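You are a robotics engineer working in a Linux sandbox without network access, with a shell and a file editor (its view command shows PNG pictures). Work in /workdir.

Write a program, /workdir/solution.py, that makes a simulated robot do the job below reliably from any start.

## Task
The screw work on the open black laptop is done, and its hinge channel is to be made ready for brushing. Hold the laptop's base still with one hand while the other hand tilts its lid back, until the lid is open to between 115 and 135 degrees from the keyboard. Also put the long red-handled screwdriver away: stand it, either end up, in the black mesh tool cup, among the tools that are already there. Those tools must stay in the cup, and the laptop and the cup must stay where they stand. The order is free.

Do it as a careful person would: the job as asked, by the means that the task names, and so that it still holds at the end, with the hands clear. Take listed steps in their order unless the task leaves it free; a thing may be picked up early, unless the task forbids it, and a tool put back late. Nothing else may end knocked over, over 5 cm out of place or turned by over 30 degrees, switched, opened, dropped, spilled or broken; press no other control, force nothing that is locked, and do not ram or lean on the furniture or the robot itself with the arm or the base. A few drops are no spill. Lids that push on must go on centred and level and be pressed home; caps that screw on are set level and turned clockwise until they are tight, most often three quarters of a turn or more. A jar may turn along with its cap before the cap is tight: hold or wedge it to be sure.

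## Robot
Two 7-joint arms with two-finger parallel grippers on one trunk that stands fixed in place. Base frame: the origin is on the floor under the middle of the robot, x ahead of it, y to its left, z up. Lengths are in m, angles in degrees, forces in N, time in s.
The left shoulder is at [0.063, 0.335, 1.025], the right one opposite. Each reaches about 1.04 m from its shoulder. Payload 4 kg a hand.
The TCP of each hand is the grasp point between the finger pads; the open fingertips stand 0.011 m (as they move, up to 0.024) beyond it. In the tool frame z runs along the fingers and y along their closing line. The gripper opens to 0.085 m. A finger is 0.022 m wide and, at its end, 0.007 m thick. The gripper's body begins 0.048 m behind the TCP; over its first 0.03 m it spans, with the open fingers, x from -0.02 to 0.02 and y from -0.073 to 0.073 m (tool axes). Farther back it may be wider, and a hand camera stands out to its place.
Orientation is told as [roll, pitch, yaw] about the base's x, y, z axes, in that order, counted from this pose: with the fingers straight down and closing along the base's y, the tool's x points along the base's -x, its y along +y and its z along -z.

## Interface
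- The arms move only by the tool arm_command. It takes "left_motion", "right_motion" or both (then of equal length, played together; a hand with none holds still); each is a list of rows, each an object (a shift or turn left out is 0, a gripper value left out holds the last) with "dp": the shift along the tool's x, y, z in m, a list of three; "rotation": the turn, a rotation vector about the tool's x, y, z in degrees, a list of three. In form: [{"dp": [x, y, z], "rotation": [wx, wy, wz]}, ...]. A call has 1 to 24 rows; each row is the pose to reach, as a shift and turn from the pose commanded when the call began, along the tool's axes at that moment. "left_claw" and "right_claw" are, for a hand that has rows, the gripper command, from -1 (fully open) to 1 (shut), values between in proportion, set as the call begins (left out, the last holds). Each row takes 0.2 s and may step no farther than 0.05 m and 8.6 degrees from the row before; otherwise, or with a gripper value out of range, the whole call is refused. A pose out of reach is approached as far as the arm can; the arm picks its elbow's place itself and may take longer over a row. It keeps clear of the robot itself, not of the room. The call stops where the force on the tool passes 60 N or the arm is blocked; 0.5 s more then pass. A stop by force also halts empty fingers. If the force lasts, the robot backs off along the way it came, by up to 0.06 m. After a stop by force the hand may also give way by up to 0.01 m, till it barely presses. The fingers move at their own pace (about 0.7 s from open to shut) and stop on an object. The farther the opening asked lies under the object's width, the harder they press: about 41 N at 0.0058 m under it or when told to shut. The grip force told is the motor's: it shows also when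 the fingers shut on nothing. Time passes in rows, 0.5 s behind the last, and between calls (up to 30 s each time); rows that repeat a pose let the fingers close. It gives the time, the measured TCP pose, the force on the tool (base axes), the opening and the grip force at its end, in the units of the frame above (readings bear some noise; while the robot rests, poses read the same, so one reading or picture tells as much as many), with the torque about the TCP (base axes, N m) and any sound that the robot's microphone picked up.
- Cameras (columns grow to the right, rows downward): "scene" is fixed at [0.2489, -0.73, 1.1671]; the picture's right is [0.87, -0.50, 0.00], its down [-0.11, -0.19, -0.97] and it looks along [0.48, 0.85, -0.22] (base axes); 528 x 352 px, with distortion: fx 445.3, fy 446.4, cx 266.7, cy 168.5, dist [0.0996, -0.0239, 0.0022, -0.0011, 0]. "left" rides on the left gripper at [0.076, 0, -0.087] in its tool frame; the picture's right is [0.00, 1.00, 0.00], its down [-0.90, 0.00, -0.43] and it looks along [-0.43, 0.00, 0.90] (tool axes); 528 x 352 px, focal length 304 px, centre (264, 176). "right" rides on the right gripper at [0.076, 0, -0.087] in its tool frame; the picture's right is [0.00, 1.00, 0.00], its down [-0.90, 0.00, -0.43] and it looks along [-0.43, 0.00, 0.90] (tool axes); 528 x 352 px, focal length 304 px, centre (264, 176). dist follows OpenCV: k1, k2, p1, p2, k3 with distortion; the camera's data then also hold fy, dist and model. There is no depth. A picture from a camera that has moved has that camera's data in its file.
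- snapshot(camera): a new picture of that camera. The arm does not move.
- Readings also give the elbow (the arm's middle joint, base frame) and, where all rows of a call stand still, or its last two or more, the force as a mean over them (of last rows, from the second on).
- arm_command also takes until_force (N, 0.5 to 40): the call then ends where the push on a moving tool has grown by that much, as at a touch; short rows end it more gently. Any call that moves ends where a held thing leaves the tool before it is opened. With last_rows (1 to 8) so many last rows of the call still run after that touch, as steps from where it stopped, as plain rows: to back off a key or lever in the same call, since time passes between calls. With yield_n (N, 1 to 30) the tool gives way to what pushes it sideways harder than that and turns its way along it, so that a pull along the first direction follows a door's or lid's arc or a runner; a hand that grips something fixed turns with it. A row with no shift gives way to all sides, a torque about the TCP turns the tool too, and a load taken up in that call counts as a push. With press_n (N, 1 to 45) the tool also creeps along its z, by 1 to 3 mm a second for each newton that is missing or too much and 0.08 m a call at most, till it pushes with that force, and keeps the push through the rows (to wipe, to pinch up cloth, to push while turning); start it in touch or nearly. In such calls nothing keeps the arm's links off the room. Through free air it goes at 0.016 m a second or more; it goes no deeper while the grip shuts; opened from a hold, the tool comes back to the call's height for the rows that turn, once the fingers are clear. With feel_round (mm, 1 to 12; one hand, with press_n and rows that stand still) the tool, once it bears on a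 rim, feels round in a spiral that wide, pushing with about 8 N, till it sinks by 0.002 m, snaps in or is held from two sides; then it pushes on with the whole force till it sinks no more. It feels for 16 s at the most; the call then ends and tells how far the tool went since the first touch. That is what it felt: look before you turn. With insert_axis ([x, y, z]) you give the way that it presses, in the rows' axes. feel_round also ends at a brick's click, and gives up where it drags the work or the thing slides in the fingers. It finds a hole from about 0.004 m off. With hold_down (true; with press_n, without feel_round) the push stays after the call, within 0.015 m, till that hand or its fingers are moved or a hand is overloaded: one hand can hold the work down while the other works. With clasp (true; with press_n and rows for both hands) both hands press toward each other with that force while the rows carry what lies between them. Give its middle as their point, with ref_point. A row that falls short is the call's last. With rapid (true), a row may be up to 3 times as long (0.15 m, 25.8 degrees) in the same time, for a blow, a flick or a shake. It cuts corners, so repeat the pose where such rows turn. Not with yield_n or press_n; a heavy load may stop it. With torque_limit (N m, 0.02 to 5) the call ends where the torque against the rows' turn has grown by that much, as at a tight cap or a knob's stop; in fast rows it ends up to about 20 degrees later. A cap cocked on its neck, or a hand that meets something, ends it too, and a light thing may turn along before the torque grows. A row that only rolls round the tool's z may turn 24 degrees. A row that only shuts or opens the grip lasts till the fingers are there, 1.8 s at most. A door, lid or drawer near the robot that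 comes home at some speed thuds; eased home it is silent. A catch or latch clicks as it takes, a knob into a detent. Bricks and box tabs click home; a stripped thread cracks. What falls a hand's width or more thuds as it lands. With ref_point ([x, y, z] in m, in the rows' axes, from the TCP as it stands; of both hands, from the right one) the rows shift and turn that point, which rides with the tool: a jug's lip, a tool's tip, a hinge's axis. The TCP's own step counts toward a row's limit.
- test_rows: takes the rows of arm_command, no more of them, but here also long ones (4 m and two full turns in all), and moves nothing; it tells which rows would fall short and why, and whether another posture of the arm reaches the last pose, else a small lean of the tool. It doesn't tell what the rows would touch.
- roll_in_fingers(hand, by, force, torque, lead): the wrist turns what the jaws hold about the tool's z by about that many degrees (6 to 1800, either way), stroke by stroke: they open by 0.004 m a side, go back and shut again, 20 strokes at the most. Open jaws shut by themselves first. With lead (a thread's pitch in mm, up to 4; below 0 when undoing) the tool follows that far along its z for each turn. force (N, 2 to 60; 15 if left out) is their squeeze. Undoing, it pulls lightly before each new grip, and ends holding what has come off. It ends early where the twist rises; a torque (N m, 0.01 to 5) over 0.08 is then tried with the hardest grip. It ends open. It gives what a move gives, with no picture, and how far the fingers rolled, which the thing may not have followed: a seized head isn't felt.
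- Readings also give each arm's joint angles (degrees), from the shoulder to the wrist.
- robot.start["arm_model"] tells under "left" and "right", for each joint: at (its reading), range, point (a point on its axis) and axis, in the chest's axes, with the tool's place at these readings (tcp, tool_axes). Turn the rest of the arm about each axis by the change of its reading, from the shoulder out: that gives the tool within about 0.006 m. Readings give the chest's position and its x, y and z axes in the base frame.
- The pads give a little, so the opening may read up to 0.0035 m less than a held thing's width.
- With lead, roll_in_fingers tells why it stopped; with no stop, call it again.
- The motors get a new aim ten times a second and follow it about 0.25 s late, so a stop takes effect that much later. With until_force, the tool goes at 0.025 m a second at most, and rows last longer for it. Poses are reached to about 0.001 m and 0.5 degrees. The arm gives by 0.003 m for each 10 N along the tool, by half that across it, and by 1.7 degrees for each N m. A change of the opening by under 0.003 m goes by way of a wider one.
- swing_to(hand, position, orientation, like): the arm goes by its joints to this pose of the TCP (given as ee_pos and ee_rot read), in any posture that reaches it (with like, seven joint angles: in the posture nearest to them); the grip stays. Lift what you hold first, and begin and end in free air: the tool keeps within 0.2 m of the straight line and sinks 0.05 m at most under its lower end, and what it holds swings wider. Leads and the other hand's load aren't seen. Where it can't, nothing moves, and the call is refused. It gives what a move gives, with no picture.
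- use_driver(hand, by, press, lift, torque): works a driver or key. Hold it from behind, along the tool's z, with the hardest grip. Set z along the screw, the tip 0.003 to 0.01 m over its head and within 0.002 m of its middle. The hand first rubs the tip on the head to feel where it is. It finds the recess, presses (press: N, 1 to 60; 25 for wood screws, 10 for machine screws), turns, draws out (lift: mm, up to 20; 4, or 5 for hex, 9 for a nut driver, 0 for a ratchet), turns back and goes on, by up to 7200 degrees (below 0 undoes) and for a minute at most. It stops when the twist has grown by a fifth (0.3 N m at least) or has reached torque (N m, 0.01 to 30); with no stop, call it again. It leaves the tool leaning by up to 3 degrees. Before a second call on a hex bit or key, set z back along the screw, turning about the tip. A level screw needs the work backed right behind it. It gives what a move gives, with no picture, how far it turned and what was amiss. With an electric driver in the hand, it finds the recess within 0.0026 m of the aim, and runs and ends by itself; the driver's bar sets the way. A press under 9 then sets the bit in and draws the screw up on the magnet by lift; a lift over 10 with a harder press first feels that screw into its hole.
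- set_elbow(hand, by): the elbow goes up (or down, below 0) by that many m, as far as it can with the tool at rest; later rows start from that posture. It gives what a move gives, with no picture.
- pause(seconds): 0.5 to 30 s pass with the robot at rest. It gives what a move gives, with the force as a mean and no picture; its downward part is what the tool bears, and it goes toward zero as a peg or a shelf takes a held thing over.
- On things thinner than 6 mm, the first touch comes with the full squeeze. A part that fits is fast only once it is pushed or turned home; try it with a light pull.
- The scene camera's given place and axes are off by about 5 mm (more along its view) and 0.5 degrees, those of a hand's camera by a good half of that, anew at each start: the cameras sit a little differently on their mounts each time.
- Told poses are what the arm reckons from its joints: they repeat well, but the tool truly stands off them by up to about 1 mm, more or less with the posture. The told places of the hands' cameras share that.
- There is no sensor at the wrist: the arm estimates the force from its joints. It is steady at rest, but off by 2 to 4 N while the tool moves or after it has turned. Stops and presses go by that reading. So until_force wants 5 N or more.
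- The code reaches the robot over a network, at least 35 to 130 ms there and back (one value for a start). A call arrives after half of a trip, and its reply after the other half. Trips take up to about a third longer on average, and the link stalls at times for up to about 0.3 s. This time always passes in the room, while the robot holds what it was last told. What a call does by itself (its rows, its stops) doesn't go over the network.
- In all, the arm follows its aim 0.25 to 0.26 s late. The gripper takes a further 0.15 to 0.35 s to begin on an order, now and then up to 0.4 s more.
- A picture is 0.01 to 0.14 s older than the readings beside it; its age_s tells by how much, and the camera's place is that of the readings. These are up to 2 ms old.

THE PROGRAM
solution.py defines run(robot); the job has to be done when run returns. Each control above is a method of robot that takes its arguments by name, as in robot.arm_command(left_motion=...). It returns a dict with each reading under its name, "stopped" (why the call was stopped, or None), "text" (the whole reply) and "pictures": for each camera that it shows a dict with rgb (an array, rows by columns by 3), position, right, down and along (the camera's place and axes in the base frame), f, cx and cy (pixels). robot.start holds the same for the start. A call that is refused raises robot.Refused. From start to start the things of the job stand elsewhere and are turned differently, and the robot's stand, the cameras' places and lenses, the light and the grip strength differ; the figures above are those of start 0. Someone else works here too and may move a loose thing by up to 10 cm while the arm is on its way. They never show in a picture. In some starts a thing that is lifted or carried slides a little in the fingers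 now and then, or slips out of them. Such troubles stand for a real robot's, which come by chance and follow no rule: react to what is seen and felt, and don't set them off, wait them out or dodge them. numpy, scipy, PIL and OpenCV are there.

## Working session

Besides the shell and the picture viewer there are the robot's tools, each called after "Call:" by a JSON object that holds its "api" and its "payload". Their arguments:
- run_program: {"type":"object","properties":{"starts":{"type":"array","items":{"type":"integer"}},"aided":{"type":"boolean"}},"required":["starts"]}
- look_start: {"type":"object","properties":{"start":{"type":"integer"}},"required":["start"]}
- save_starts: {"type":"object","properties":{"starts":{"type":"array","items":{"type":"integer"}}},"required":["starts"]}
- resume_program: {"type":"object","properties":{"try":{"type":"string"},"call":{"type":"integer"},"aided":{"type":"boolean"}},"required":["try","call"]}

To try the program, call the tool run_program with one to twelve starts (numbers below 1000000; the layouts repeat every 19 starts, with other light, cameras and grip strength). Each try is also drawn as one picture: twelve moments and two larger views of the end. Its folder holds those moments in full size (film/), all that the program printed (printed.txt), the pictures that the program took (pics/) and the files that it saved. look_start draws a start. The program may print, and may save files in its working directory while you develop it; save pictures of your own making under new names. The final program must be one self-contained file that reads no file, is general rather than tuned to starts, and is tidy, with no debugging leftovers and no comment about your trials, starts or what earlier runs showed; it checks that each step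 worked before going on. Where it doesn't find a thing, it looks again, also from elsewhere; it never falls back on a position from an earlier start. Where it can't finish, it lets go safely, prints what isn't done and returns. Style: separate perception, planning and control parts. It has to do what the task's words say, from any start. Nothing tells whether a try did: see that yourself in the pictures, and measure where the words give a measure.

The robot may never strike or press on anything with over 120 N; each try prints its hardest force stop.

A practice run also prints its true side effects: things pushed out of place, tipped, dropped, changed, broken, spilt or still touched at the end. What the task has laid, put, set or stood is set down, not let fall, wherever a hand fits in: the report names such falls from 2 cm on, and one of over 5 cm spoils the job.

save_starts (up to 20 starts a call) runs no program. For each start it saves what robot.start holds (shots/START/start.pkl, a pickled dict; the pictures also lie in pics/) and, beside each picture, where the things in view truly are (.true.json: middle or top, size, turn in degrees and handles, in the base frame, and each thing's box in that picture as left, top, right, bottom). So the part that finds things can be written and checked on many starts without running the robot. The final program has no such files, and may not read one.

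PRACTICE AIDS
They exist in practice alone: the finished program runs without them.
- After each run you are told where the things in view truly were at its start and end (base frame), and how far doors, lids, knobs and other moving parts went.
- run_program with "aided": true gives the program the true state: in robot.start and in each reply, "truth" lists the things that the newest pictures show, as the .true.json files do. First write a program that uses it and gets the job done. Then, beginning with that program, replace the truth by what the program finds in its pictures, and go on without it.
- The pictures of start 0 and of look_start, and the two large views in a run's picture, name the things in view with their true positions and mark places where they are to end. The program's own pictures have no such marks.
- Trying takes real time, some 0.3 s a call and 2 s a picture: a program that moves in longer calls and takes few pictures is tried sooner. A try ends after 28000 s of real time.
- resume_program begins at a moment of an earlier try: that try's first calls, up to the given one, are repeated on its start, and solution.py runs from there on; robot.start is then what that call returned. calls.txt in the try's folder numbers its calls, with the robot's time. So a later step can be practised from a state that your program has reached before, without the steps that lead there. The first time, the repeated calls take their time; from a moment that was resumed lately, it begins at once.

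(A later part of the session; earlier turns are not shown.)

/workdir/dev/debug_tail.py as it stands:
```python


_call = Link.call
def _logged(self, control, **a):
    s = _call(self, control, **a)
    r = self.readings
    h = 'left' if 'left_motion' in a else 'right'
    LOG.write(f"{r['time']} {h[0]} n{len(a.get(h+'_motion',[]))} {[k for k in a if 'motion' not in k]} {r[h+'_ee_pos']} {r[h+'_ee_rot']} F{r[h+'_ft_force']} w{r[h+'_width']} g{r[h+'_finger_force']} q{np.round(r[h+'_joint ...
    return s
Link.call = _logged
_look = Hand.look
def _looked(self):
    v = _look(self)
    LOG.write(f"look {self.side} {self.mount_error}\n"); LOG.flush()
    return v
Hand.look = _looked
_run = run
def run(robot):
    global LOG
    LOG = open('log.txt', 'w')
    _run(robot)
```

View /workdir/dev/a.png

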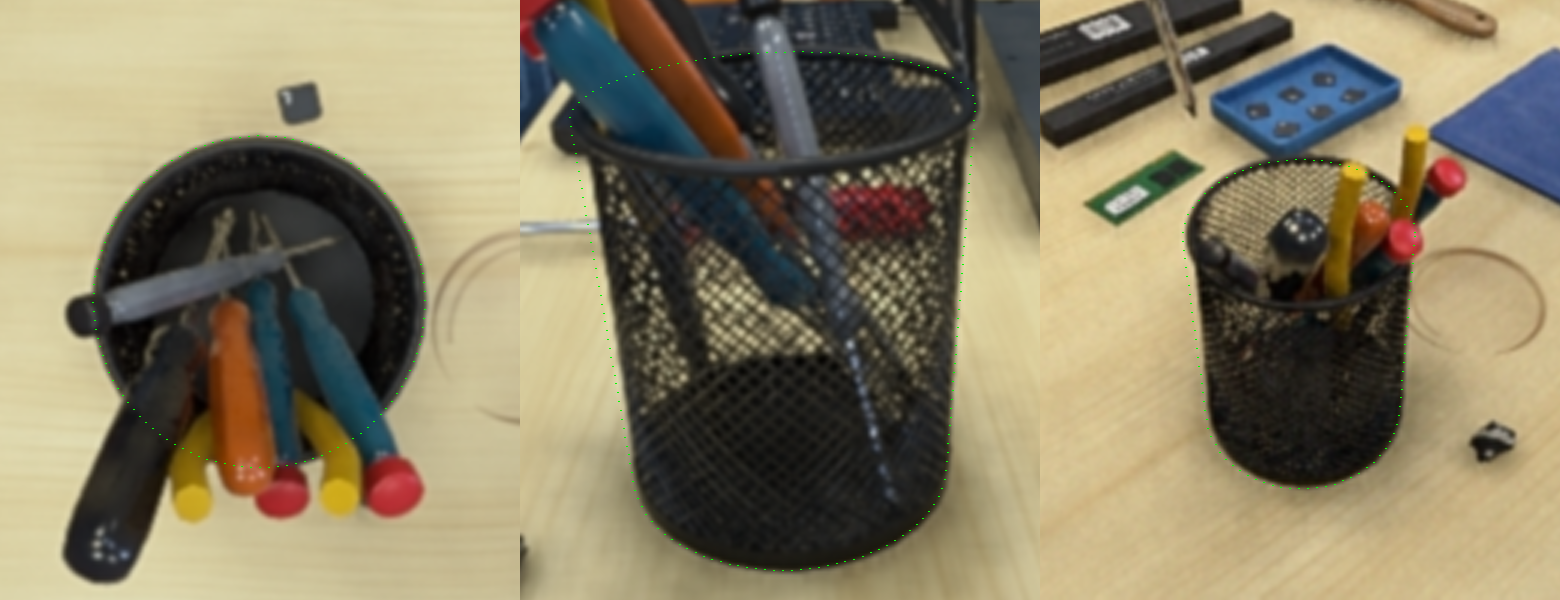

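```bash
cd /workdir && ls -la . src dev runs && cat dev/build.sh && wc -l src/* && cat src/a_head.py
```

```text
.:
total 88
drwxr-xr-x  8 agent agent  4096 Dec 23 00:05 .
drwxr-xr-x 22 root  root   4096 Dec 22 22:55 ..
drwxr-xr-x  2 agent agent  4096 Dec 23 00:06 dev
drwxr-xr-x  2 agent agent  4096 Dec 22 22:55 pics
drwxr-xr-x  4 agent agent  4096 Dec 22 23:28 runs
drwxr-xr-x 41 agent agent  4096 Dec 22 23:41 shots
-rw-r--r--  1 agent agent 56396 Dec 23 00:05 solution.py
drwxr-xr-x  2 agent agent  4096 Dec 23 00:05 src
drwxr-xr-x  3 agent agent  4096 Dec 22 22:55 start0

dev:
total 3064
drwxr-xr-x 2 agent agent    4096 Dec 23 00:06 .
drwxr-xr-x 8 agent agent    4096 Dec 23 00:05 ..
-rw-r--r-- 1 agent agent 1014974 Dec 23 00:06 a.png
-rw-r--r-- 1 agent agent    6176 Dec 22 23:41 aided1.py
-rw-r--r-- 1 agent agent 2055276 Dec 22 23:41 b.png
-rwxr-xr-x 1 agent agent     227 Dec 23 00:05 build.sh
-rw-r--r-- 1 agent agent     827 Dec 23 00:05 debug_tail.py
-rw-r--r-- 1 agent agent     635 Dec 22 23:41 f1.py
-rw-r--r-- 1 agent agent     811 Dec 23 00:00 f2.py
-rw-r--r-- 1 agent agent    1397 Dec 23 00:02 lib.py
-rw-r--r-- 1 agent agent    1737 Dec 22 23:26 meas.py
-rw-r--r-- 1 agent agent     594 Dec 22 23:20 mont.py
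-rw-r--r-- 1 agent agent     878 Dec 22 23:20 summ.py
-rw-r--r-- 1 agent agent     409 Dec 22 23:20 summ2.py
-rw-r--r-- 1 agent agent    1219 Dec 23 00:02 t1.py
-rw-r--r-- 1 agent agent    1670 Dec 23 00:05 t2.py
-rw-r--r-- 1 agent agent     990 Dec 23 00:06 t3.py

runs:
total 16
drwxr-xr-x 4 agent agent 4096 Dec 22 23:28 .
drwxr-xr-x 8 agent agent 4096 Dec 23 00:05 ..
drwxr-xr-x 4 agent agent 4096 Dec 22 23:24 002_start0
drwxr-xr-x 4 agent agent 4096 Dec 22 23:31 003_start0

src:
total 72
drwxr-xr-x 2 agent agent  4096 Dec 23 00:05 .
drwxr-xr-x 8 agent agent  4096 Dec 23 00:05 ..
-rw-r--r-- 1 agent agent  7083 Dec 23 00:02 a_head.py
-rw-r--r-- 1 agent agent 18230 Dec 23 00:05 b_perception.py
-rw-r--r-- 1 agent agent 10125 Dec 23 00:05 c_planning.py
-rw-r--r-- 1 agent agent  4380 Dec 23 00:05 d_control.py
-rw-r--r-- 1 agent agent 15751 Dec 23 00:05 e_job.py
#!/bin/bash
cd /workdir
if [ "$1" = final ]; then cat src/*.py | grep -v '"DBG' > solution.py; else cat src/*.py dev/debug_tail.py $2 > solution.py; fi
python3 -m py_compile solution.py && wc -l solution.py; rm -rf __pycache__
  196 src/a_head.py
  360 src/b_perception.py
  214 src/c_planning.py
  109 src/d_control.py
  334 src/e_job.py
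 1213 total
"""Tilt the open laptop's lid back and stand the red screwdriver in the mesh tool cup.

The right hand presses on the palm rest while the left pushes the lid's top frame along its arc.
Then the right hand takes the screwdriver by the handle and stands it, tip down, in the free part
of the cup, while the left hand's camera watches. Units: m, degrees, N; base frame unless noted.
"""
from dataclasses import dataclass
from itertools import combinations, product

import cv2
import numpy as np
from scipy.ndimage import map_coordinates
from scipy.optimize import least_squares
from scipy.spatial.transform import Rotation

# ======================================================================================
# Geometry and the shapes of the things
# ======================================================================================

UP = np.array([0.0, 0.0, 1.0])


def unit(v):
    v = np.asarray(v, float)
    return v / np.linalg.norm(v, axis=-1, keepdims=True)


def sin(angle):
    return np.sin(np.radians(angle))


def cos(angle):
    return np.cos(np.radians(angle))


def level(heading):
    """The level unit vector with this heading."""
    return np.array([cos(heading), sin(heading), 0.0])


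def heading_of(v):
    return np.degrees(np.arctan2(v[1], v[0]))


def wrap(angle, around=0.0):
    return (angle - around + 180.0) % 360.0 - 180.0 + around


def turn(axis, angle):
    return Rotation.from_rotvec(unit(axis) * angle, degrees=True).as_matrix()


def corners(xs, ys, zs):
    return np.array(list(product(xs, ys, zs)), float)


def rings(origin, axis, profile, count=32):
    """Points on circles round an axis; profile lists (distance along it, radius)."""
    first = unit(np.cross(axis, np.eye(3)[np.argmin(np.abs(axis))]))
    angles = np.arange(count)[:, None] * 360.0 / count
    circle = cos(angles) * first + sin(angles) * np.cross(axis, first)
    return np.vstack([origin + s * axis + r * circle for s, r in profile])


def box_distance(points, low, high):
    """Distance of points from an axis-aligned box, below zero inside it."""
    beyond = np.maximum(np.subtract(low, points), np.subtract(points, high))
    return np.linalg.norm(np.maximum(beyond, 0), axis=-1) + np.minimum(beyond.max(axis=-1), 0)


@dataclass
class Laptop:
    """Own axes: x from the palm rest to the hinge, y to the user's left, z up from the bench."""
    foot: np.ndarray
    heading: float
    angle: float

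    HALF_DEPTH, HALF_WIDTH, HEIGHT = 0.103, 0.1515, 0.018
    CHANNEL_FRONT, CHANNEL_HALF_WIDTH = 0.078, 0.101
    PIVOT = np.array([0.108, 0.0, 0.020])
    LID_LOW, LID_HIGH = (0.001, -0.150, 0.012), (0.008, 0.150, 0.209)
    PALM_REST = np.array([-0.072, -0.088, HEIGHT])

    @property
    def axes(self):
        return turn(UP, self.heading)

    def place(self, points):
        return self.foot + points @ self.axes.T

    def lid_axes(self, angle):
        """Axes of the lid at its pivot: x through it to its back, z toward its top edge."""
        return self.axes @ turn([0, 1, 0], angle - 90.0)

    def base_parts(self):
        heights = (0.0, self.HEIGHT)
        parts = [corners((-self.HALF_DEPTH, self.CHANNEL_FRONT), (-self.HALF_WIDTH, self.HALF_WIDTH), heights)]
        for side in (-1, 1):
            ear = (side * self.CHANNEL_HALF_WIDTH, side * self.HALF_WIDTH)
            parts.append(corners((self.CHANNEL_FRONT, self.HALF_DEPTH), ear, heights))
        return [self.place(part) for part in parts]

    def lid_part(self):
        return self.place(self.PIVOT) + corners(*zip(self.LID_LOW, self.LID_HIGH)) @ self.lid_axes(self.angle).T

    def distance(self, points):
        half = np.array([self.HALF_DEPTH, self.HALF_WIDTH, self.HEIGHT])
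        base = box_distance((points - self.foot) @ self.axes, -half, half)
        in_lid = (points - self.place(self.PIVOT)) @ self.lid_axes(self.angle)
        return np.minimum(base, box_distance(in_lid, self.LID_LOW, self.LID_HIGH))


@dataclass
class Cup:
    """crowd is the heading toward which the tools in it lean, if that is known."""
    foot: np.ndarray
    crowd: float = None

    RIM_RADIUS, FOOT_RADIUS, INNER_RADIUS = 0.044, 0.040, 0.039
    HEIGHT, FLOOR, TOOLS_HEIGHT = 0.101, 0.004, 0.162

    def parts(self):
        profile = [(0.001, self.FOOT_RADIUS), (self.HEIGHT - 0.002, self.RIM_RADIUS)]
        return [rings(self.foot, UP, profile, 48)]

    def distance(self, points):
        """Distance from the cup and from the bunch of tools that sticks out of it."""
        def cylinder(foot, radius, low, high):
            offset = points - foot
            flat = np.stack([np.linalg.norm(offset[..., :2], axis=-1), offset[..., 2]], axis=-1)
            return box_distance(flat, (-radius, low), (radius, high))

        body = cylinder(self.foot, self.RIM_RADIUS, 0.0, self.HEIGHT)
        if self.crowd is None:
            return np.minimum(body, cylinder(self.foot, 0.065, self.HEIGHT, self.TOOLS_HEIGHT))
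        bunch = [cylinder(self.foot + 0.046 * level(self.crowd + spread), 0.018, self.HEIGHT, self.TOOLS_HEIGHT)
                 for spread in (-35, 0, 35)]
        return np.min([body, *bunch], axis=0)


@dataclass
class Driver:
    """The screwdriver: butt is the handle's free end, axis points from there to the tip."""
    butt: np.ndarray
    axis: np.ndarray

    LENGTH, HANDLE, RADIUS = 0.207, 0.107, 0.0095
    BODY = np.array([(0.0, 0.004), (0.002, 0.007), (0.006, 0.009), (0.014, 0.0105), (0.068, 0.0105), (0.086, 0.0074)])
    COLLAR = np.array([(0.086, 0.0074), (0.096, 0.0082), (0.103, 0.0078), (0.107, 0.006)])

    def at(self, distance):
        return self.butt + distance * self.axis

    @property
    def tip(self):
        return self.at(self.LENGTH)

    @property
    def middle(self):
        """Middle of the handle."""
        return self.at(self.HANDLE / 2)

    def parts(self, girth=1.0):
        return [rings(self.butt, self.axis, profile * (1.0, girth), 16) for profile in (self.BODY, self.COLLAR)]


@dataclass
class Pose:
    """Place and axes of a tool."""
    position: np.ndarray
    axes: np.ndarray

    CAMERA_ON_FAR_SIDE = np.diag([1.0, -1.0, -1.0])

    @classmethod
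    def of(cls, position, heading, pitch=0.0, roll=0.0):
        """Fingers down, camera toward heading; pitch raises the fingers that way; roll tips their closing line."""
        rotation = Rotation.from_euler("ZXY", [heading, roll, -pitch], degrees=True)
        return cls(np.asarray(position, float), rotation.as_matrix() @ cls.CAMERA_ON_FAR_SIDE)

    def angles(self):
        rotation = Rotation.from_matrix(self.axes @ self.CAMERA_ON_FAR_SIDE)
        heading, roll, pitch = rotation.as_euler("ZXY", degrees=True)
        return np.array([heading, -pitch, roll])

    def place(self, points):
        return self.position + np.asarray(points) @ self.axes.T

    def shifted(self, shift):
        return Pose(self.position + shift, self.axes)

    def with_point_at(self, point, target):
        """The same axes, placed so that this point of the tool lies at target."""
        return Pose(target - self.axes @ point, self.axes)
```

```bash
cd /workdir && cat src/b_perception.py
```

```text
# ======================================================================================
# Perception
# ======================================================================================

# Convex pieces of one fully open finger as the hand's camera sees it (tool frame).
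FINGER_PIECES = [np.array(piece) / 1000 for piece in (
    [(11, 48.1, 6.7), (11, 40.6, 6.7), (-7.1, 42.6, 12.4), (-10.5, 42.6, 10.7), (-11.9, 42.6, 8.0),
     (-11.8, 42.6, -25.0), (11, 48, -26.3)],
    [(7, 50.8, 4.0), (7, 53.3, 3.7), (7, 54.7, -1.1), (7, 54.6, -23.5), (-7, 45.4, -27.4), (0, 46, -2.0)],
    [(12, 50.7, -28.3), (12, 58.7, -36.1), (12, 71.2, -40.4), (0, 68.5, -49.1), (-12, 33.1, -42.7),
     (-12, 46.1, -25.4), (7, 47.3, -23.2)])]
OPEN_FINGERS = [piece * (1, side, 1) for piece in FINGER_PIECES for side in (-1, 1)]
MAP_STEP = 0.004
MAP_X, MAP_Y = np.arange(0.30, 1.05, MAP_STEP), np.arange(-0.70, 0.60, MAP_STEP)


class View:
    """A hand camera's picture, with layers that show dark things and red things."""

    def __init__(self, picture, tool, mount_error=None):
        """With mount_error (shift in the tool frame, roll) the camera is corrected and open fingers are masked."""
        self.tool = tool
        self.position = np.array(picture["position"], float)
        self.axes = np.column_stack([picture["right"], picture["down"], picture["along"]])
        self.focal, self.centre = picture["f"], np.array([picture["cx"], picture["cy"]]) - 0.5
        rgb = cv2.GaussianBlur(np.asarray(picture["rgb"], np.float32), (0, 0), 0.7)
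        self.rgb = rgb / max(np.percentile(rgb[..., 0], 90), 30.0)
        red, green, blue = np.moveaxis(self.rgb, -1, 0)
        self.layers = {
            "dark": np.clip(1.0 - red, 0.15, 1.0),
            "red": cv2.morphologyEx(red - np.maximum(green, blue), cv2.MORPH_CLOSE, np.ones((5, 5))),
            "colour": self.rgb.max(axis=-1) - self.rgb.min(axis=-1),
        }
        self.hidden = np.zeros(red.shape, np.uint8)
        if mount_error is not None:
            self.position += tool.axes @ mount_error[:3]
            self.axes = self.axes @ turn(UP, mount_error[3])
            for piece in OPEN_FINGERS:
                cv2.fillConvexPoly(self.hidden, cv2.convexHull(self.project(tool.place(piece)).astype(np.int32)), 1)
            self.hidden = cv2.dilate(self.hidden, np.ones((9, 9)))

    def project(self, points):
        local = (points - self.position) @ self.axes
        return self.centre + self.focal * local[..., :2] / np.maximum(local[..., 2:], 0.02)

    def rays(self, pixels):
        flat = (np.asarray(pixels, float) - self.centre) / self.focal
        return unit(np.concatenate([flat, np.ones_like(flat[..., :1])], axis=-1) @ self.axes.T)

    def on_plane(self, pixels, point, normal):
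        rays = self.rays(pixels)
        return self.position + rays * (((point - self.position) @ normal) / (rays @ normal))[..., None]

    def sample(self, layer, pixels):
        """The layer's values at these pixels; NaN where they are hidden or off the picture."""
        where = [pixels[..., 1], pixels[..., 0]]
        values = map_coordinates(self.layers[layer], where, order=1, cval=np.nan)
        return np.where(map_coordinates(self.hidden, where, order=0) > 0, np.nan, values)

    def darkness(self, points):
        """From 0 where the points show the bench to 1 where they show something black."""
        return np.clip((self.sample("dark", self.project(points)) - 0.35) / 0.25, 0.0, 1.0)

    def red_patches(self):
        """Pixels of each patch of pure red (not orange, not wood)."""
        red, green, blue = np.moveaxis(self.rgb, -1, 0)
        mask = (red > 0.15) & (red > 2.2 * green) & (green - blue < 0.16 * red) & (red > 1.6 * blue)
        mask = cv2.morphologyEx((mask & (self.hidden == 0)).astype(np.uint8), cv2.MORPH_CLOSE, np.ones((5, 5)))
        count, labels, stats, _ = cv2.connectedComponentsWithStats(mask)
        return [np.argwhere(labels == k)[:, ::-1].astype(float)
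                for k in range(1, count) if stats[k, cv2.CC_STAT_AREA] >= 60]


class Outline:
    """Evenly spaced points on the outline of a set of convex parts in a view, with outward normals."""

    def __init__(self, view, parts, spacing=3.0):
        self.view = view
        pixels = [view.project(part).astype(np.float32) for part in parts]
        hulls = [cv2.convexHull(p, returnPoints=False)[:, 0] for p in pixels]
        flat, offsets = np.vstack(pixels), np.cumsum([0] + [len(p) for p in pixels])
        pieces = []
        for k, hull in enumerate(hulls):
            start, end = hull + offsets[k], np.roll(hull, -1) + offsets[k]
            lengths = np.linalg.norm(flat[end] - flat[start], axis=1)
            ends = np.cumsum(lengths)
            arc = np.arange(spacing / 2, ends[-1], max(spacing, ends[-1] / 600))
            edge = np.searchsorted(ends, arc)
            share = 1.0 - (ends[edge] - arc) / lengths[edge]
            start, end = start[edge], end[edge]
            points = flat[start] + share[:, None] * (flat[end] - flat[start])
            normals = unit(flat[end] - flat[start])[:, ::-1] * (1, -1)
            normals *= np.sign(np.sum(normals * (points - pixels[k].mean(axis=0)), axis=1))[:, None]
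            others = [pixels[j][hulls[j]] for j in range(len(parts)) if j != k]
            free = np.array([all(cv2.pointPolygonTest(other, tuple(map(float, p)), False) < 0 for other in others)
                             for p in points + 2.0 * normals], bool)
            pieces.append([a[free] for a in (start, end, share, points, normals)])
        self.start, self.end, self.share, self.points, self.normals = map(np.concatenate, zip(*pieces))

    def find_edges(self, layer, reach):
        """For each point, how far out along its normal the layer drops most steeply, and by how much."""
        steps = np.arange(-reach - 1.0, reach + 1.01, 0.5)
        profiles = self.view.sample(layer, self.points[:, None] + self.normals[:, None] * steps[:, None])
        drops, steps = profiles[:, :-4] - profiles[:, 4:], steps[2:-2]
        seen = np.isfinite(drops).all(axis=1)
        drops = np.nan_to_num(drops)
        best = np.argmax(drops * (1.0 - 0.3 * (steps / reach) ** 2), axis=1)
        strength = drops[np.arange(len(best)), best]
        weights = np.maximum(drops - 0.6 * strength[:, None], 0) * (np.abs(steps - steps[best, None]) <= 2.0)
        offset = weights @ steps / np.maximum(weights.sum(axis=1), 1e-9)
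        return offset, np.where(seen, strength, np.nan)

    def shift(self, parts):
        """How far each point moves out along its normal when the parts take this place."""
        flat = self.view.project(np.vstack(parts))
        points = flat[self.start] + self.share[:, None] * (flat[self.end] - flat[self.start])
        return np.sum((points - self.points) * self.normals, axis=1)


EDGE_STRENGTH = 0.05


def edge_support(views, parts_in, layer):
    """Share of the visible outline that lies on an edge; little of it being visible counts against it."""
    hits, seen, total = 0.0, 0, 0
    for view in views:
        offset, strength = Outline(view, parts_in(view)).find_edges(layer, 4.0)
        hits += np.sum(np.exp(-(offset / 1.6) ** 2)[strength > EDGE_STRENGTH])
        seen, total = seen + np.isfinite(strength).sum(), total + len(strength)
    return hits / max(seen, 0.3 * total, 1)


def fit_outline(views, shape, spreads, layer, reaches=(10, 6, 4, 3, 3)):
    """Parameters x, near zero within spreads, that lay the outline of shape(x, view) on the pictures' edges."""
    spreads = np.asarray(spreads, float)
    x = np.zeros(len(spreads))
    for reach in reaches:
        outlines = [Outline(view, shape(x, view)) for view in views]
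        edges = [outline.find_edges(layer, reach) for outline in outlines]

        def residuals(scaled):
            rows = [scaled]
            for outline, (offset, strength) in zip(outlines, edges):
                miss = (outline.shift(shape(scaled * spreads, outline.view)) - offset)[strength > EDGE_STRENGTH]
                rows.append(0.5 * miss / (1.0 + (miss / (0.35 * reach)) ** 2) ** 0.4)
            return np.concatenate(rows)

        x = least_squares(residuals, x / spreads, max_nfev=12).x * spreads
    return x, edge_support(views, lambda view: shape(x, view), layer)


def measure_mount(views):
    """How the camera sits off its told place on the hand, from where the open fingers appear; None if unclear."""
    def fingers(error, view):
        roll = turn(view.axes[:, 2], -error[3])
        eye = view.position + view.tool.axes @ error[:3]
        return [view.position + (view.tool.place(piece) - eye) @ roll.T for piece in OPEN_FINGERS]

    shifts = corners(np.arange(-30, 31), np.arange(-30, 31), [0])[:, :2]
    score = np.zeros(len(shifts))
    for view in views:
        outline = Outline(view, fingers(np.zeros(4), view))
        inner, outer = (view.sample("dark", outline.points + side * outline.normals + shifts[:, None])
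                        for side in (-2.5, 2.5))
        score += np.nansum(inner - outer, axis=1)
    view = views[0]
    depth = (view.tool.position - view.position) @ view.axes[:, 2]
    rough = np.append(-view.tool.axes.T @ view.axes[:, :2] @ shifts[np.argmax(score)] * depth / view.focal, 0.0)
    x, support = fit_outline(views, lambda x, view: fingers(rough + x, view), [0.003] * 3 + [0.3], "dark")
    return rough + x if support > 0.3 else None


def dark_maps(views, height, stride=1):
    """Each view's darkness, laid out on the level plane at this height."""
    xs, ys = np.meshgrid(MAP_X[::stride], MAP_Y[::stride], indexing="ij")
    points = np.stack([xs, ys, np.full_like(xs, height)], axis=-1)
    return np.array([view.darkness(points) for view in views])


def common_dark(views, height):
    """What all views that see a place on this plane show as dark; one half where none sees it."""
    return np.nan_to_num(np.fmin.reduce(dark_maps(views, height)), nan=0.5).astype(np.float32)


def pattern_match(dark, pattern, heading=0.0):
    """Mean darkness in the first of the pattern's two regions less that in the second, at each place of the map."""
    span = np.arange(-55, 56) * MAP_STEP
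    xs, ys = np.meshgrid(span, span, indexing="ij")
    inside, outside = pattern(xs * cos(heading) + ys * sin(heading), ys * cos(heading) - xs * sin(heading))
    kernel = (inside / inside.sum() - outside / outside.sum()).astype(np.float32)
    return cv2.filter2D(dark - 0.5, -1, kernel, borderType=cv2.BORDER_CONSTANT)


def map_peak(score, height):
    i, j = np.unravel_index(np.argmax(score), score.shape)
    return np.array([MAP_X[i], MAP_Y[j], height])


def find_bench_height(views):
    """The height of the plane on which the views agree best, or None."""
    def agreement(height):
        scores = []
        for first, second in combinations(dark_maps(views, height, 2), 2):
            both = np.isfinite(first + second)
            if both.sum() > 800 and min(first[both].std(), second[both].std()) > 0.1:
                scores.append(np.corrcoef(first[both], second[both])[0, 1])
        return np.mean(scores) if scores else 0.0

    score, height = max((agreement(height), height) for height in np.arange(0.60, 0.93, 0.008))
    return height if score > 0.4 else None


def fit_laptop(views, guess, height_spread):
    """The laptop near guess, with its lid's angle measured anew, or None."""
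    def moved(x):
        return Laptop(guess.foot + x[:3], guess.heading + x[3], guess.angle)

    x, support = fit_outline(views, lambda x, _: moved(x).base_parts(), [0.01, 0.01, height_spread, 3.0], "dark")
    if support < 0.5:
        return None
    base = moved(x)

    def lid(angle):
        return [Laptop(base.foot, base.heading, angle).lid_part()]

    rough = max(np.arange(50.0, 150.0), key=lambda angle: edge_support(views, lambda _: lid(angle), "dark"))
    x, support = fit_outline(views, lambda x, _: lid(rough + x[0]), [3.0], "dark", (4, 3))
    return Laptop(base.foot, base.heading, rough + x[0]) if support > 0.3 else None


def find_laptop(views, bench, height_spread):
    """The open laptop: a black base with bench round it and in its hinge channel."""
    def pattern(x, y):
        beyond = np.maximum(-Laptop.HALF_DEPTH - x, np.abs(y) - Laptop.HALF_WIDTH)
        channel = (np.abs(x - 0.094) < 0.010) & (np.abs(y) < Laptop.CHANNEL_HALF_WIDTH - 0.008)
        before_hinge = x < Laptop.CHANNEL_FRONT - 0.004
        inside = (beyond < -0.004) & (beyond > -0.03) & before_hinge
        return inside, (beyond > 0.004) & (beyond < 0.018) & before_hinge | channel

    dark = common_dark(views, bench + Laptop.HEIGHT)
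    scores = {heading: pattern_match(dark, pattern, heading) for heading in range(-72, 73, 4)}
    heading = max(scores, key=lambda h: scores[h].max())
    if scores[heading].max() < 0.55:
        return None
    return fit_laptop(views, Laptop(map_peak(scores[heading], bench), heading, 90.0), height_spread)


def fit_cup(views, guess):
    """The cup near guess (or None) and how well it fits."""
    def moved(x):
        return Cup(guess.foot + (x[0], x[1], 0.0), guess.crowd)

    x, support = fit_outline(views, lambda x, _: moved(x).parts(), [0.01, 0.01], "dark")
    return (moved(x) if support > 0.45 else None), support


def find_cup(views, bench):
    """The mesh cup: a black floor with bench round it, and a black ring at the height of its rim."""
    def floor(x, y):
        radius = np.hypot(x, y)
        return radius < Cup.FOOT_RADIUS - 0.004, np.abs(radius - Cup.RIM_RADIUS - 0.012) < 0.006

    def rim(x, y):
        radius = np.hypot(x, y)
        return np.abs(radius - Cup.RIM_RADIUS + 0.002) < 0.003, np.abs(radius - Cup.RIM_RADIUS - 0.010) < 0.005

    score = (pattern_match(common_dark(views, bench), floor)
             + pattern_match(common_dark(views, bench + Cup.HEIGHT), rim))
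    fits = []
    for _ in range(4):
        foot = map_peak(score, bench)
        fits.append(fit_cup(views, Cup(foot)))
        score[np.hypot(MAP_X[:, None] - foot[0], MAP_Y - foot[1]) < 0.04] = -np.inf
    return max(fits, key=lambda fit: fit[1])[0]


def find_crowd(view, cup):
    """The heading toward which the coloured tools lean, from a view straight down into the cup."""
    span = np.linspace(-0.034, 0.034, 35)
    offsets = corners(span, span, [0.0])
    offsets = offsets[np.linalg.norm(offsets, axis=1) <= span[-1]]
    colour = np.nan_to_num(view.sample("colour", view.project(cup.foot + offsets + Cup.HEIGHT * UP)))
    tools = offsets[colour > 0.15]
    return heading_of(tools.mean(axis=0)) if len(tools) > 20 else None


def long_ends(points):
    """The two ends of an elongated cloud of points, and its width."""
    middle = points.mean(axis=0)
    directions = np.linalg.svd(points - middle, full_matrices=False)[2]
    along, across = ((points - middle) @ directions[:2].T).T
    return middle + np.outer([along.min(), along.max()], directions[0]), np.ptp(across)


def spot_handle(views, bench):
    """Rough ends of the red handle where it lies on the bench, or None."""
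    found = []
    for view in views:
        for patch in view.red_patches():
            ends, width = long_ends(view.on_plane(patch, (bench + Driver.RADIUS) * UP, UP))
            length = np.linalg.norm(ends[1] - ends[0])
            if 0.06 < length < 0.16 and 2.4 * width < length:
                found.append((abs(length - Driver.HANDLE), ends))
    return min(found, key=lambda item: item[0])[1] if found else None


def fit_driver(views, guess, normal, slack):
    """The screwdriver near guess, which is known along normal to within slack, and how well it fits."""
    side = unit(np.cross(guess.axis, normal))
    normal = np.cross(side, guess.axis)

    def moved(x):
        axis = unit(guess.axis + x[3] * side + x[4] * normal)
        middle = guess.middle + x[0] * guess.axis + x[1] * side + x[2] * normal
        return Driver(middle - axis * Driver.HANDLE / 2, axis)

    spreads = [0.01, 0.01, slack, 0.15, slack / Driver.HANDLE, 0.05]
    x, support = fit_outline(views, lambda x, _: moved(x).parts(1.0 + x[5]), spreads, "red", (8, 5, 3, 3))
    return moved(x), support


def driver_between(butt, collar):
    axis = unit(collar - butt)
    return Driver((butt + collar - axis * Driver.HANDLE) / 2, axis)


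def triangulate(views, pixels):
    """The point nearest to the rays through these pixels, and how far it is from them."""
    across = [np.eye(3) - np.outer(ray, ray) for ray in (view.rays(p) for view, p in zip(views, pixels))]
    point = np.linalg.lstsq(sum(across), sum(a @ view.position for a, view in zip(across, views)), rcond=None)[0]
    return point, max(np.linalg.norm(a @ (point - view.position)) for a, view in zip(across, views))


def find_driver(views):
    """The screwdriver in any pose, from two or more views, or None. The handle's waist tells its ends apart."""
    fits = []
    for pair in combinations(views, 2):
        for first, second in product(*([long_ends(patch)[0] for patch in view.red_patches()] for view in pair)):
            for other in (second, second[::-1]):
                (a, miss_a), (b, miss_b) = (triangulate(pair, pixels) for pixels in zip(first, other))
                if max(miss_a, miss_b) < 0.015 and 0.07 < np.linalg.norm(a - b) < 0.14:
                    normal = unit(pair[0].position - a)
                    fits += [fit_driver(views, driver_between(*ends), normal, 0.015) for ends in ((a, b), (b, a))]
    driver, support = max(fits, key=lambda fit: fit[1], default=(None, 0.0))
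    return driver if support > 0.5 else None


def find_held_driver(view, tool, expected):
    """The screwdriver between the fingers of the hand at tool, seen from its side, or None."""
    closing_line = tool.axes[:, 1]
    patches = [view.on_plane(patch, tool.position, closing_line) for patch in view.red_patches()]
    patches = [patch for patch in patches if np.linalg.norm(patch - tool.position, axis=1).min() < 0.04]
    if not patches:
        return None
    ends = long_ends(np.vstack(patches))[0]
    guess = driver_between(*sorted(ends, key=lambda end: end @ expected.axis))
    driver, support = fit_driver([view], guess, closing_line, 0.0003)
    return driver if support > 0.45 else None
```

```bash
cd /workdir && cat src/c_planning.py src/d_control.py
```

```text
# ======================================================================================
# Planning
# ======================================================================================

FULL_OPENING = 0.0853
FINGER_HALF_WIDTH, FINGER_THICKNESS = 0.011, 0.007
CAMERA_PLACE, CAMERA_TILT = np.array([0.076, 0.0, -0.087]), 25.4
LOOK_HEIGHT = 0.39      # a camera this far over the bench keeps its fingers over everything on it
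TRAVEL_HEIGHT = 0.27    # the same for the TCP
HOVER = 0.045           # the last look before a grasp is from this far back
LID_GOAL = 125.5
LID_PUSH_RADIUS = 0.197


def fingertip_length(opening):
    """How far the fingertips stand beyond the TCP."""
    return np.interp(opening, [0.0, 0.022, 0.05, FULL_OPENING], [0.024, 0.0237, 0.0208, 0.011])


def fingertip_corners(opening):
    outer = opening / 2 + FINGER_THICKNESS
    return corners((-FINGER_HALF_WIDTH, FINGER_HALF_WIDTH), (-outer, outer), [fingertip_length(opening)])


def hand_spheres(opening):
    """Middles (tool frame) and radii of spheres that cover the hand, its camera and the wrist."""
    half = opening / 2
    spheres = [(0, 0, -0.095, 0.040), (0, 0, -0.14, 0.045), (0, 0, -0.20, 0.047), (0, 0, -0.26, 0.047),
               (0, 0, -0.31, 0.055), (0.085, 0, -0.10, 0.025), (-0.045, 0, -0.105, 0.028)]
    for side in (-1, 1):
        spheres += [(0, side * (half + 0.004), -0.002, 0.012), (0, side * (half + 0.008), -0.022, 0.014),
                    (0, side * (half + 0.012), -0.042, 0.018), (0, side * 0.047, -0.068, 0.021),
                    (0.06, side * 0.025, -0.16, 0.025)]
    spheres = np.array(spheres)
    return spheres[:, :3], spheres[:, 3]


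@dataclass
class Scene:
    """What is known of the bench."""
    bench: float = None
    laptop: Laptop = None
    cup: Cup = None

    def distance(self, points):
        things = [thing.distance(points) for thing in (self.laptop, self.cup) if thing is not None]
        return np.min([points[..., 2] - self.bench, *things], axis=0)

    def clearance(self, pose, opening):
        middles, radii = hand_spheres(opening)
        return np.min(self.distance(pose.place(middles)) - radii)


class Workspace:
    """Where one arm reaches, and paths through it that keep the last joint in range."""

    COMFORT = 0.965

    def __init__(self, model, chest_position, chest_axes):
        shoulder, elbow, wrist = np.array(model["point"])[[1, 3, 5]]
        self.shoulder = np.array(chest_position) + shoulder @ np.array(chest_axes)
        self.span = np.linalg.norm(elbow - shoulder) + np.linalg.norm(wrist - elbow)
        self.hand_length = np.linalg.norm(model["tcp"] - wrist)
        self.roll_sense = -np.sign(np.dot(model["axis"][6], model["tool_axes"][2]))

    def bearing(self, position):
        return heading_of(position - self.shoulder)

    def stretch(self, pose):
        """The wrist's distance from the shoulder, as a share of the most that it can be."""
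        return np.linalg.norm(pose.place([0, 0, -self.hand_length]) - self.shoulder) / self.span

    def eased(self, pose):
        """The pose, leant about its TCP toward the shoulder as far as is needed to reach it."""
        for _ in range(25):
            if self.stretch(pose) <= self.COMFORT:
                break
            pose = Pose(pose.position, turn(np.cross(pose.axes[:, 2], pose.position - self.shoulder), 2.0) @ pose.axes)
        return pose

    def coordinates(self, pose, last_joint=0.0):
        heading, pitch, roll = pose.angles()
        heading = wrap(heading, self.bearing(pose.position) + self.roll_sense * last_joint)
        return np.append(pose.position, [heading, pitch, roll])

    def path(self, start, last_joint, goals, step, turn_step):
        """Poses from start through the goals, at most step and turn_step apart."""
        poses, here = [], self.coordinates(start, last_joint)
        for there in map(self.coordinates, goals):
            change = there - here
            count = int(max(np.linalg.norm(change[:3]) / step, np.linalg.norm(change[3:]) / turn_step)) + 1
            poses += [Pose.of(c[:3], *c[3:]) for c in np.linspace(here, there, count + 1)[1:]]
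            here = there
        return poses

    def look_pose(self, eye, target, heading):
        """The pose that aims the camera at target from eye, or from as near to it as the arm reaches."""
        for _ in range(20):
            along = unit(target - eye)
            right = unit(np.cross(along, level(heading) + UP))
            axes = np.column_stack([np.cross(right, along), right, along]) @ turn([0, 1, 0], CAMERA_TILT)
            pose = Pose(eye - axes @ CAMERA_PLACE, axes)
            if self.stretch(pose) <= self.COMFORT:
                break
            eye = eye - 0.02 * level(self.bearing(eye))
        return pose


def plan_hold(laptop, space):
    """The pose in which shut fingers touch the palm rest, leaning toward their shoulder."""
    spot = laptop.place(Laptop.PALM_REST)
    for pitch in range(16, 41, 4):
        pose = Pose.of(spot, space.bearing(spot), pitch).with_point_at([-FINGER_HALF_WIDTH, 0, fingertip_length(0)], spot)
        if space.stretch(pose.shifted(0.12 * UP)) <= space.COMFORT:
            return pose
    return None


def plan_push(laptop, angle):
    """The pose in which the leading edge of shut fingers lies on the lid's top frame at this angle."""
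    spot = laptop.place(Laptop.PIVOT) + laptop.lid_axes(angle) @ [Laptop.LID_LOW[0], 0.045, LID_PUSH_RADIUS]
    return Pose.of(spot, laptop.heading, 45.0).with_point_at([FINGER_HALF_WIDTH, 0, fingertip_length(0)], spot)


def grasp_pose(driver, along, pitch, roll, opening):
    """Fingers across the handle, camera toward the butt, tips as deep as what it lies on allows."""
    closing_line = turn(driver.axis, roll) @ unit(np.cross(UP, driver.axis))
    axes = np.column_stack([-driver.axis, closing_line, np.cross(closing_line, driver.axis)]) @ turn([0, 1, 0], pitch)
    drop = -min((fingertip_corners(width) @ axes[2]).min() for width in (opening, 2 * Driver.RADIUS))
    return Pose(driver.at(along) - axes[:, 2] * (Driver.RADIUS - 0.002 - drop) / axes[2, 2], axes)


def plan_grasp(driver, scene, space, view):
    """The best (along, pitch, roll, opening) for grasp_pose, or None."""
    def cost(choice):
        along, pitch, roll, opening = choice
        pose = grasp_pose(driver, *choice)
        hover = pose.shifted(-HOVER * pose.axes[:, 2])
        above = space.eased(hover.shifted(0.10 * UP))
        room = min(scene.clearance(p, opening) for p in (pose, hover, above))
        stretch = max(space.stretch(pose), space.stretch(hover))
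        tips = pose.place(fingertip_corners(opening))
        if room < 0.002 or stretch > space.COMFORT + 0.012 or scene.distance(tips).min() < -0.002:
            return np.inf
        return (abs(along - 0.042) / 0.02 + abs(pitch) / 8 + abs(roll) / 5 + (0.048 - opening) / 0.01
                + max(0.012 - room, 0) / 0.003 + max(stretch - space.COMFORT, 0) / 0.006
                + 4 * np.mean(np.nan_to_num(view.darkness(tips))))

    choices = product((0.028, 0.042, 0.056), range(-18, 31, 6), (-12, -6, 0, 6, 12), (0.048, 0.036))
    least, choice = min((cost(choice), choice) for choice in choices)
    return choice if np.isfinite(least) else None


# Places on the cup's floor to try in turn: distance from the middle and heading, then the screwdriver's
# lean and the heading of that lean. Headings count from the side that the other tools leave free.
SLOTS = [(0.024, -20.0, 12.0, 70.0), (0.026, 20.0, 4.0, 0.0), (0.026, -45.0, 4.0, -45.0), (0.020, 0.0, 6.0, 0.0)]
ENTRY = 0.18            # the tip travels this far over the cup's floor


@dataclass
class Insertion:
    """seated is the hand's pose with the tip on the cup's floor; outward points up the screwdriver."""
    seated: Pose
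    outward: np.ndarray

    def raised(self, distance):
        return self.seated.shifted(distance * self.outward)


def plan_insertion(held, slot, scene, space, prefer=None):
    """How to stand the screwdriver (held: in the tool frame) in this slot, or None."""
    radius, heading, lean, lean_heading = slot
    free = scene.cup.crowd + 180.0
    spot = scene.cup.foot + Cup.FLOOR * UP + radius * level(free + heading)
    outward = cos(lean) * UP + sin(lean) * level(free + lean_heading)
    bearing = space.bearing(spot)
    prefer = bearing + 65.0 if prefer is None else prefer

    def insertion(hand_heading):
        axes = Pose.of(spot, hand_heading, 90.0).axes
        axes = Rotation.align_vectors(-outward, axes @ held.axis)[0].as_matrix() @ axes
        return Insertion(Pose(spot, axes).with_point_at(held.tip, spot), outward)

    def cost(hand_heading):
        plan = insertion(hand_heading)
        poses = [plan.raised(0.03), plan.raised(ENTRY), plan.seated, plan.seated.shifted(-0.05 * plan.seated.axes[:, 2])]
        room = min(scene.clearance(pose, 0.05) for pose in poses)
        if room < 0.002 or max(map(space.stretch, poses)) > space.COMFORT:
            return np.inf
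        return abs(wrap(hand_heading - prefer)) / 20 + max(0.018 - room, 0) / 0.004

    least, hand_heading = min((cost(h), h) for h in bearing + np.arange(-60.0, 111.0, 5.0))
    return insertion(hand_heading) if np.isfinite(least) else None


def plan_carry(start, last_joint, goal, held, scene, space):
    """Poses that take the held screwdriver from start to goal, over the tools in the cup."""
    def lifted(pose):
        for _ in range(3):
            pose = space.eased(pose)
            lowest = pose.place([held.butt, held.tip])[:, 2].min()
            pose = pose.shifted(max(scene.bench + Cup.TOOLS_HEIGHT + 0.015 - lowest, 0) * UP)
        return pose

    top = lifted(start)
    return [top] + [lifted(pose) for pose in space.path(top, last_joint, [goal], 0.05, 15.0)[:-1]] + [goal]


def stands_in_cup(driver, cup):
    """Whether one end is low down in the cup and the screwdriver points upward."""
    low = min(driver.butt, driver.tip, key=lambda end: end[2]) - cup.foot
    return np.linalg.norm(low[:2]) < Cup.RIM_RADIUS + 0.008 and low[2] < 0.04 and abs(driver.axis[2]) > cos(45)


# ======================================================================================
# Control
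# ======================================================================================

class Setback(Exception):
    """A step did not work; it may be tried again."""


class Link:
    """The robot and its latest readings."""

    def __init__(self, robot):
        self.robot, self.readings = robot, robot.start

    def call(self, control, **arguments):
        """Runs a control and returns why it stopped, or None."""
        try:
            self.readings = getattr(self.robot, control)(**arguments)
        except self.robot.Refused as refusal:
            raise Setback(f"the robot refused {control}: {refusal}") from refusal
        return self.readings["stopped"]


class Hand:
    """One arm with its gripper and camera."""

    MAX_ROWS = 24
    TOLD_ZERO = np.diag([-1.0, 1.0, -1.0])

    def __init__(self, link, side):
        self.link, self.side = link, side
        start = link.robot.start
        self.space = Workspace(start["arm_model"][side], start["chest position"], start["chest axes"])
        self.mount_error = None
        self.finger_views = [View(start["pictures"][side], self.pose)] if self.is_open else []

    def reading(self, name):
        return np.array(self.link.readings[f"{self.side}_{name}"], float)

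    @property
    def pose(self):
        rotation = Rotation.from_euler("xyz", self.reading("ee_rot"), degrees=True)
        return Pose(self.reading("ee_pos"), rotation.as_matrix() @ self.TOLD_ZERO)

    @property
    def last_joint(self):
        return self.reading("joint angles")[6]

    @property
    def is_open(self):
        return self.reading("width") > FULL_OPENING - 0.002

    @property
    def holds_handle(self):
        return 0.012 < self.reading("width") < 0.028 and self.reading("finger_force") > 8.0

    def command(self, poses, opening=None, **options):
        here = self.pose
        options[f"{self.side}_motion"] = [
            {"dp": (here.axes.T @ (pose.position - here.position)).tolist(),
             "rotation": Rotation.from_matrix(here.axes.T @ pose.axes).as_rotvec(degrees=True).tolist()}
            for pose in poses]
        if opening is not None:
            options[f"{self.side}_claw"] = float(np.clip(1.0 - 2.0 * opening / FULL_OPENING, -1.0, 1.0))
        return self.link.call("arm_command", **options)

    def move(self, *goals, step=0.035, turn_step=7.0, **options):
        """Goes through the goals and returns why it stopped early, or None."""
        poses = self.space.path(self.pose, self.last_joint, goals, step, turn_step)
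        for first in range(0, len(poses), self.MAX_ROWS):
            stopped = self.command(poses[first:first + self.MAX_ROWS], **options)
            if stopped:
                return stopped
        return None

    def travel(self, *goals, **options):
        """A move that has to arrive."""
        stopped = self.move(*goals, **options)
        if stopped:
            raise Setback(f"the {self.side} hand was stopped: {stopped}")
        if np.linalg.norm(self.pose.position - goals[-1].position) > 0.012:
            raise Setback(f"the {self.side} hand fell short of its aim")

    def stay(self, rows, **options):
        return self.command([self.pose] * rows, **options)

    def rise_to(self, height, **options):
        """Straight up, if the TCP is lower than that."""
        pose = self.pose
        if pose.position[2] < height - 0.02:
            heights = np.linspace(pose.position[2], height, 5)[1:]
            self.travel(*[self.space.eased(pose.shifted((z - pose.position[2]) * UP)) for z in heights], **options)

    def look(self):
        picture = self.link.robot.snapshot(camera=self.side)["pictures"][self.side]
        if self.mount_error is None and self.is_open:
            self.finger_views.append(View(picture, self.pose))
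            self.mount_error = measure_mount(self.finger_views)
        return View(picture, self.pose, np.zeros(4) if self.mount_error is None else self.mount_error)

    def go_to_look(self, eye, target, heading=0.0):
        self.travel(self.space.look_pose(np.asarray(eye, float), np.asarray(target, float), heading),
                    opening=FULL_OPENING)

    def look_from(self, eye, target, heading=0.0):
        self.go_to_look(eye, target, heading)
        return self.look()
```

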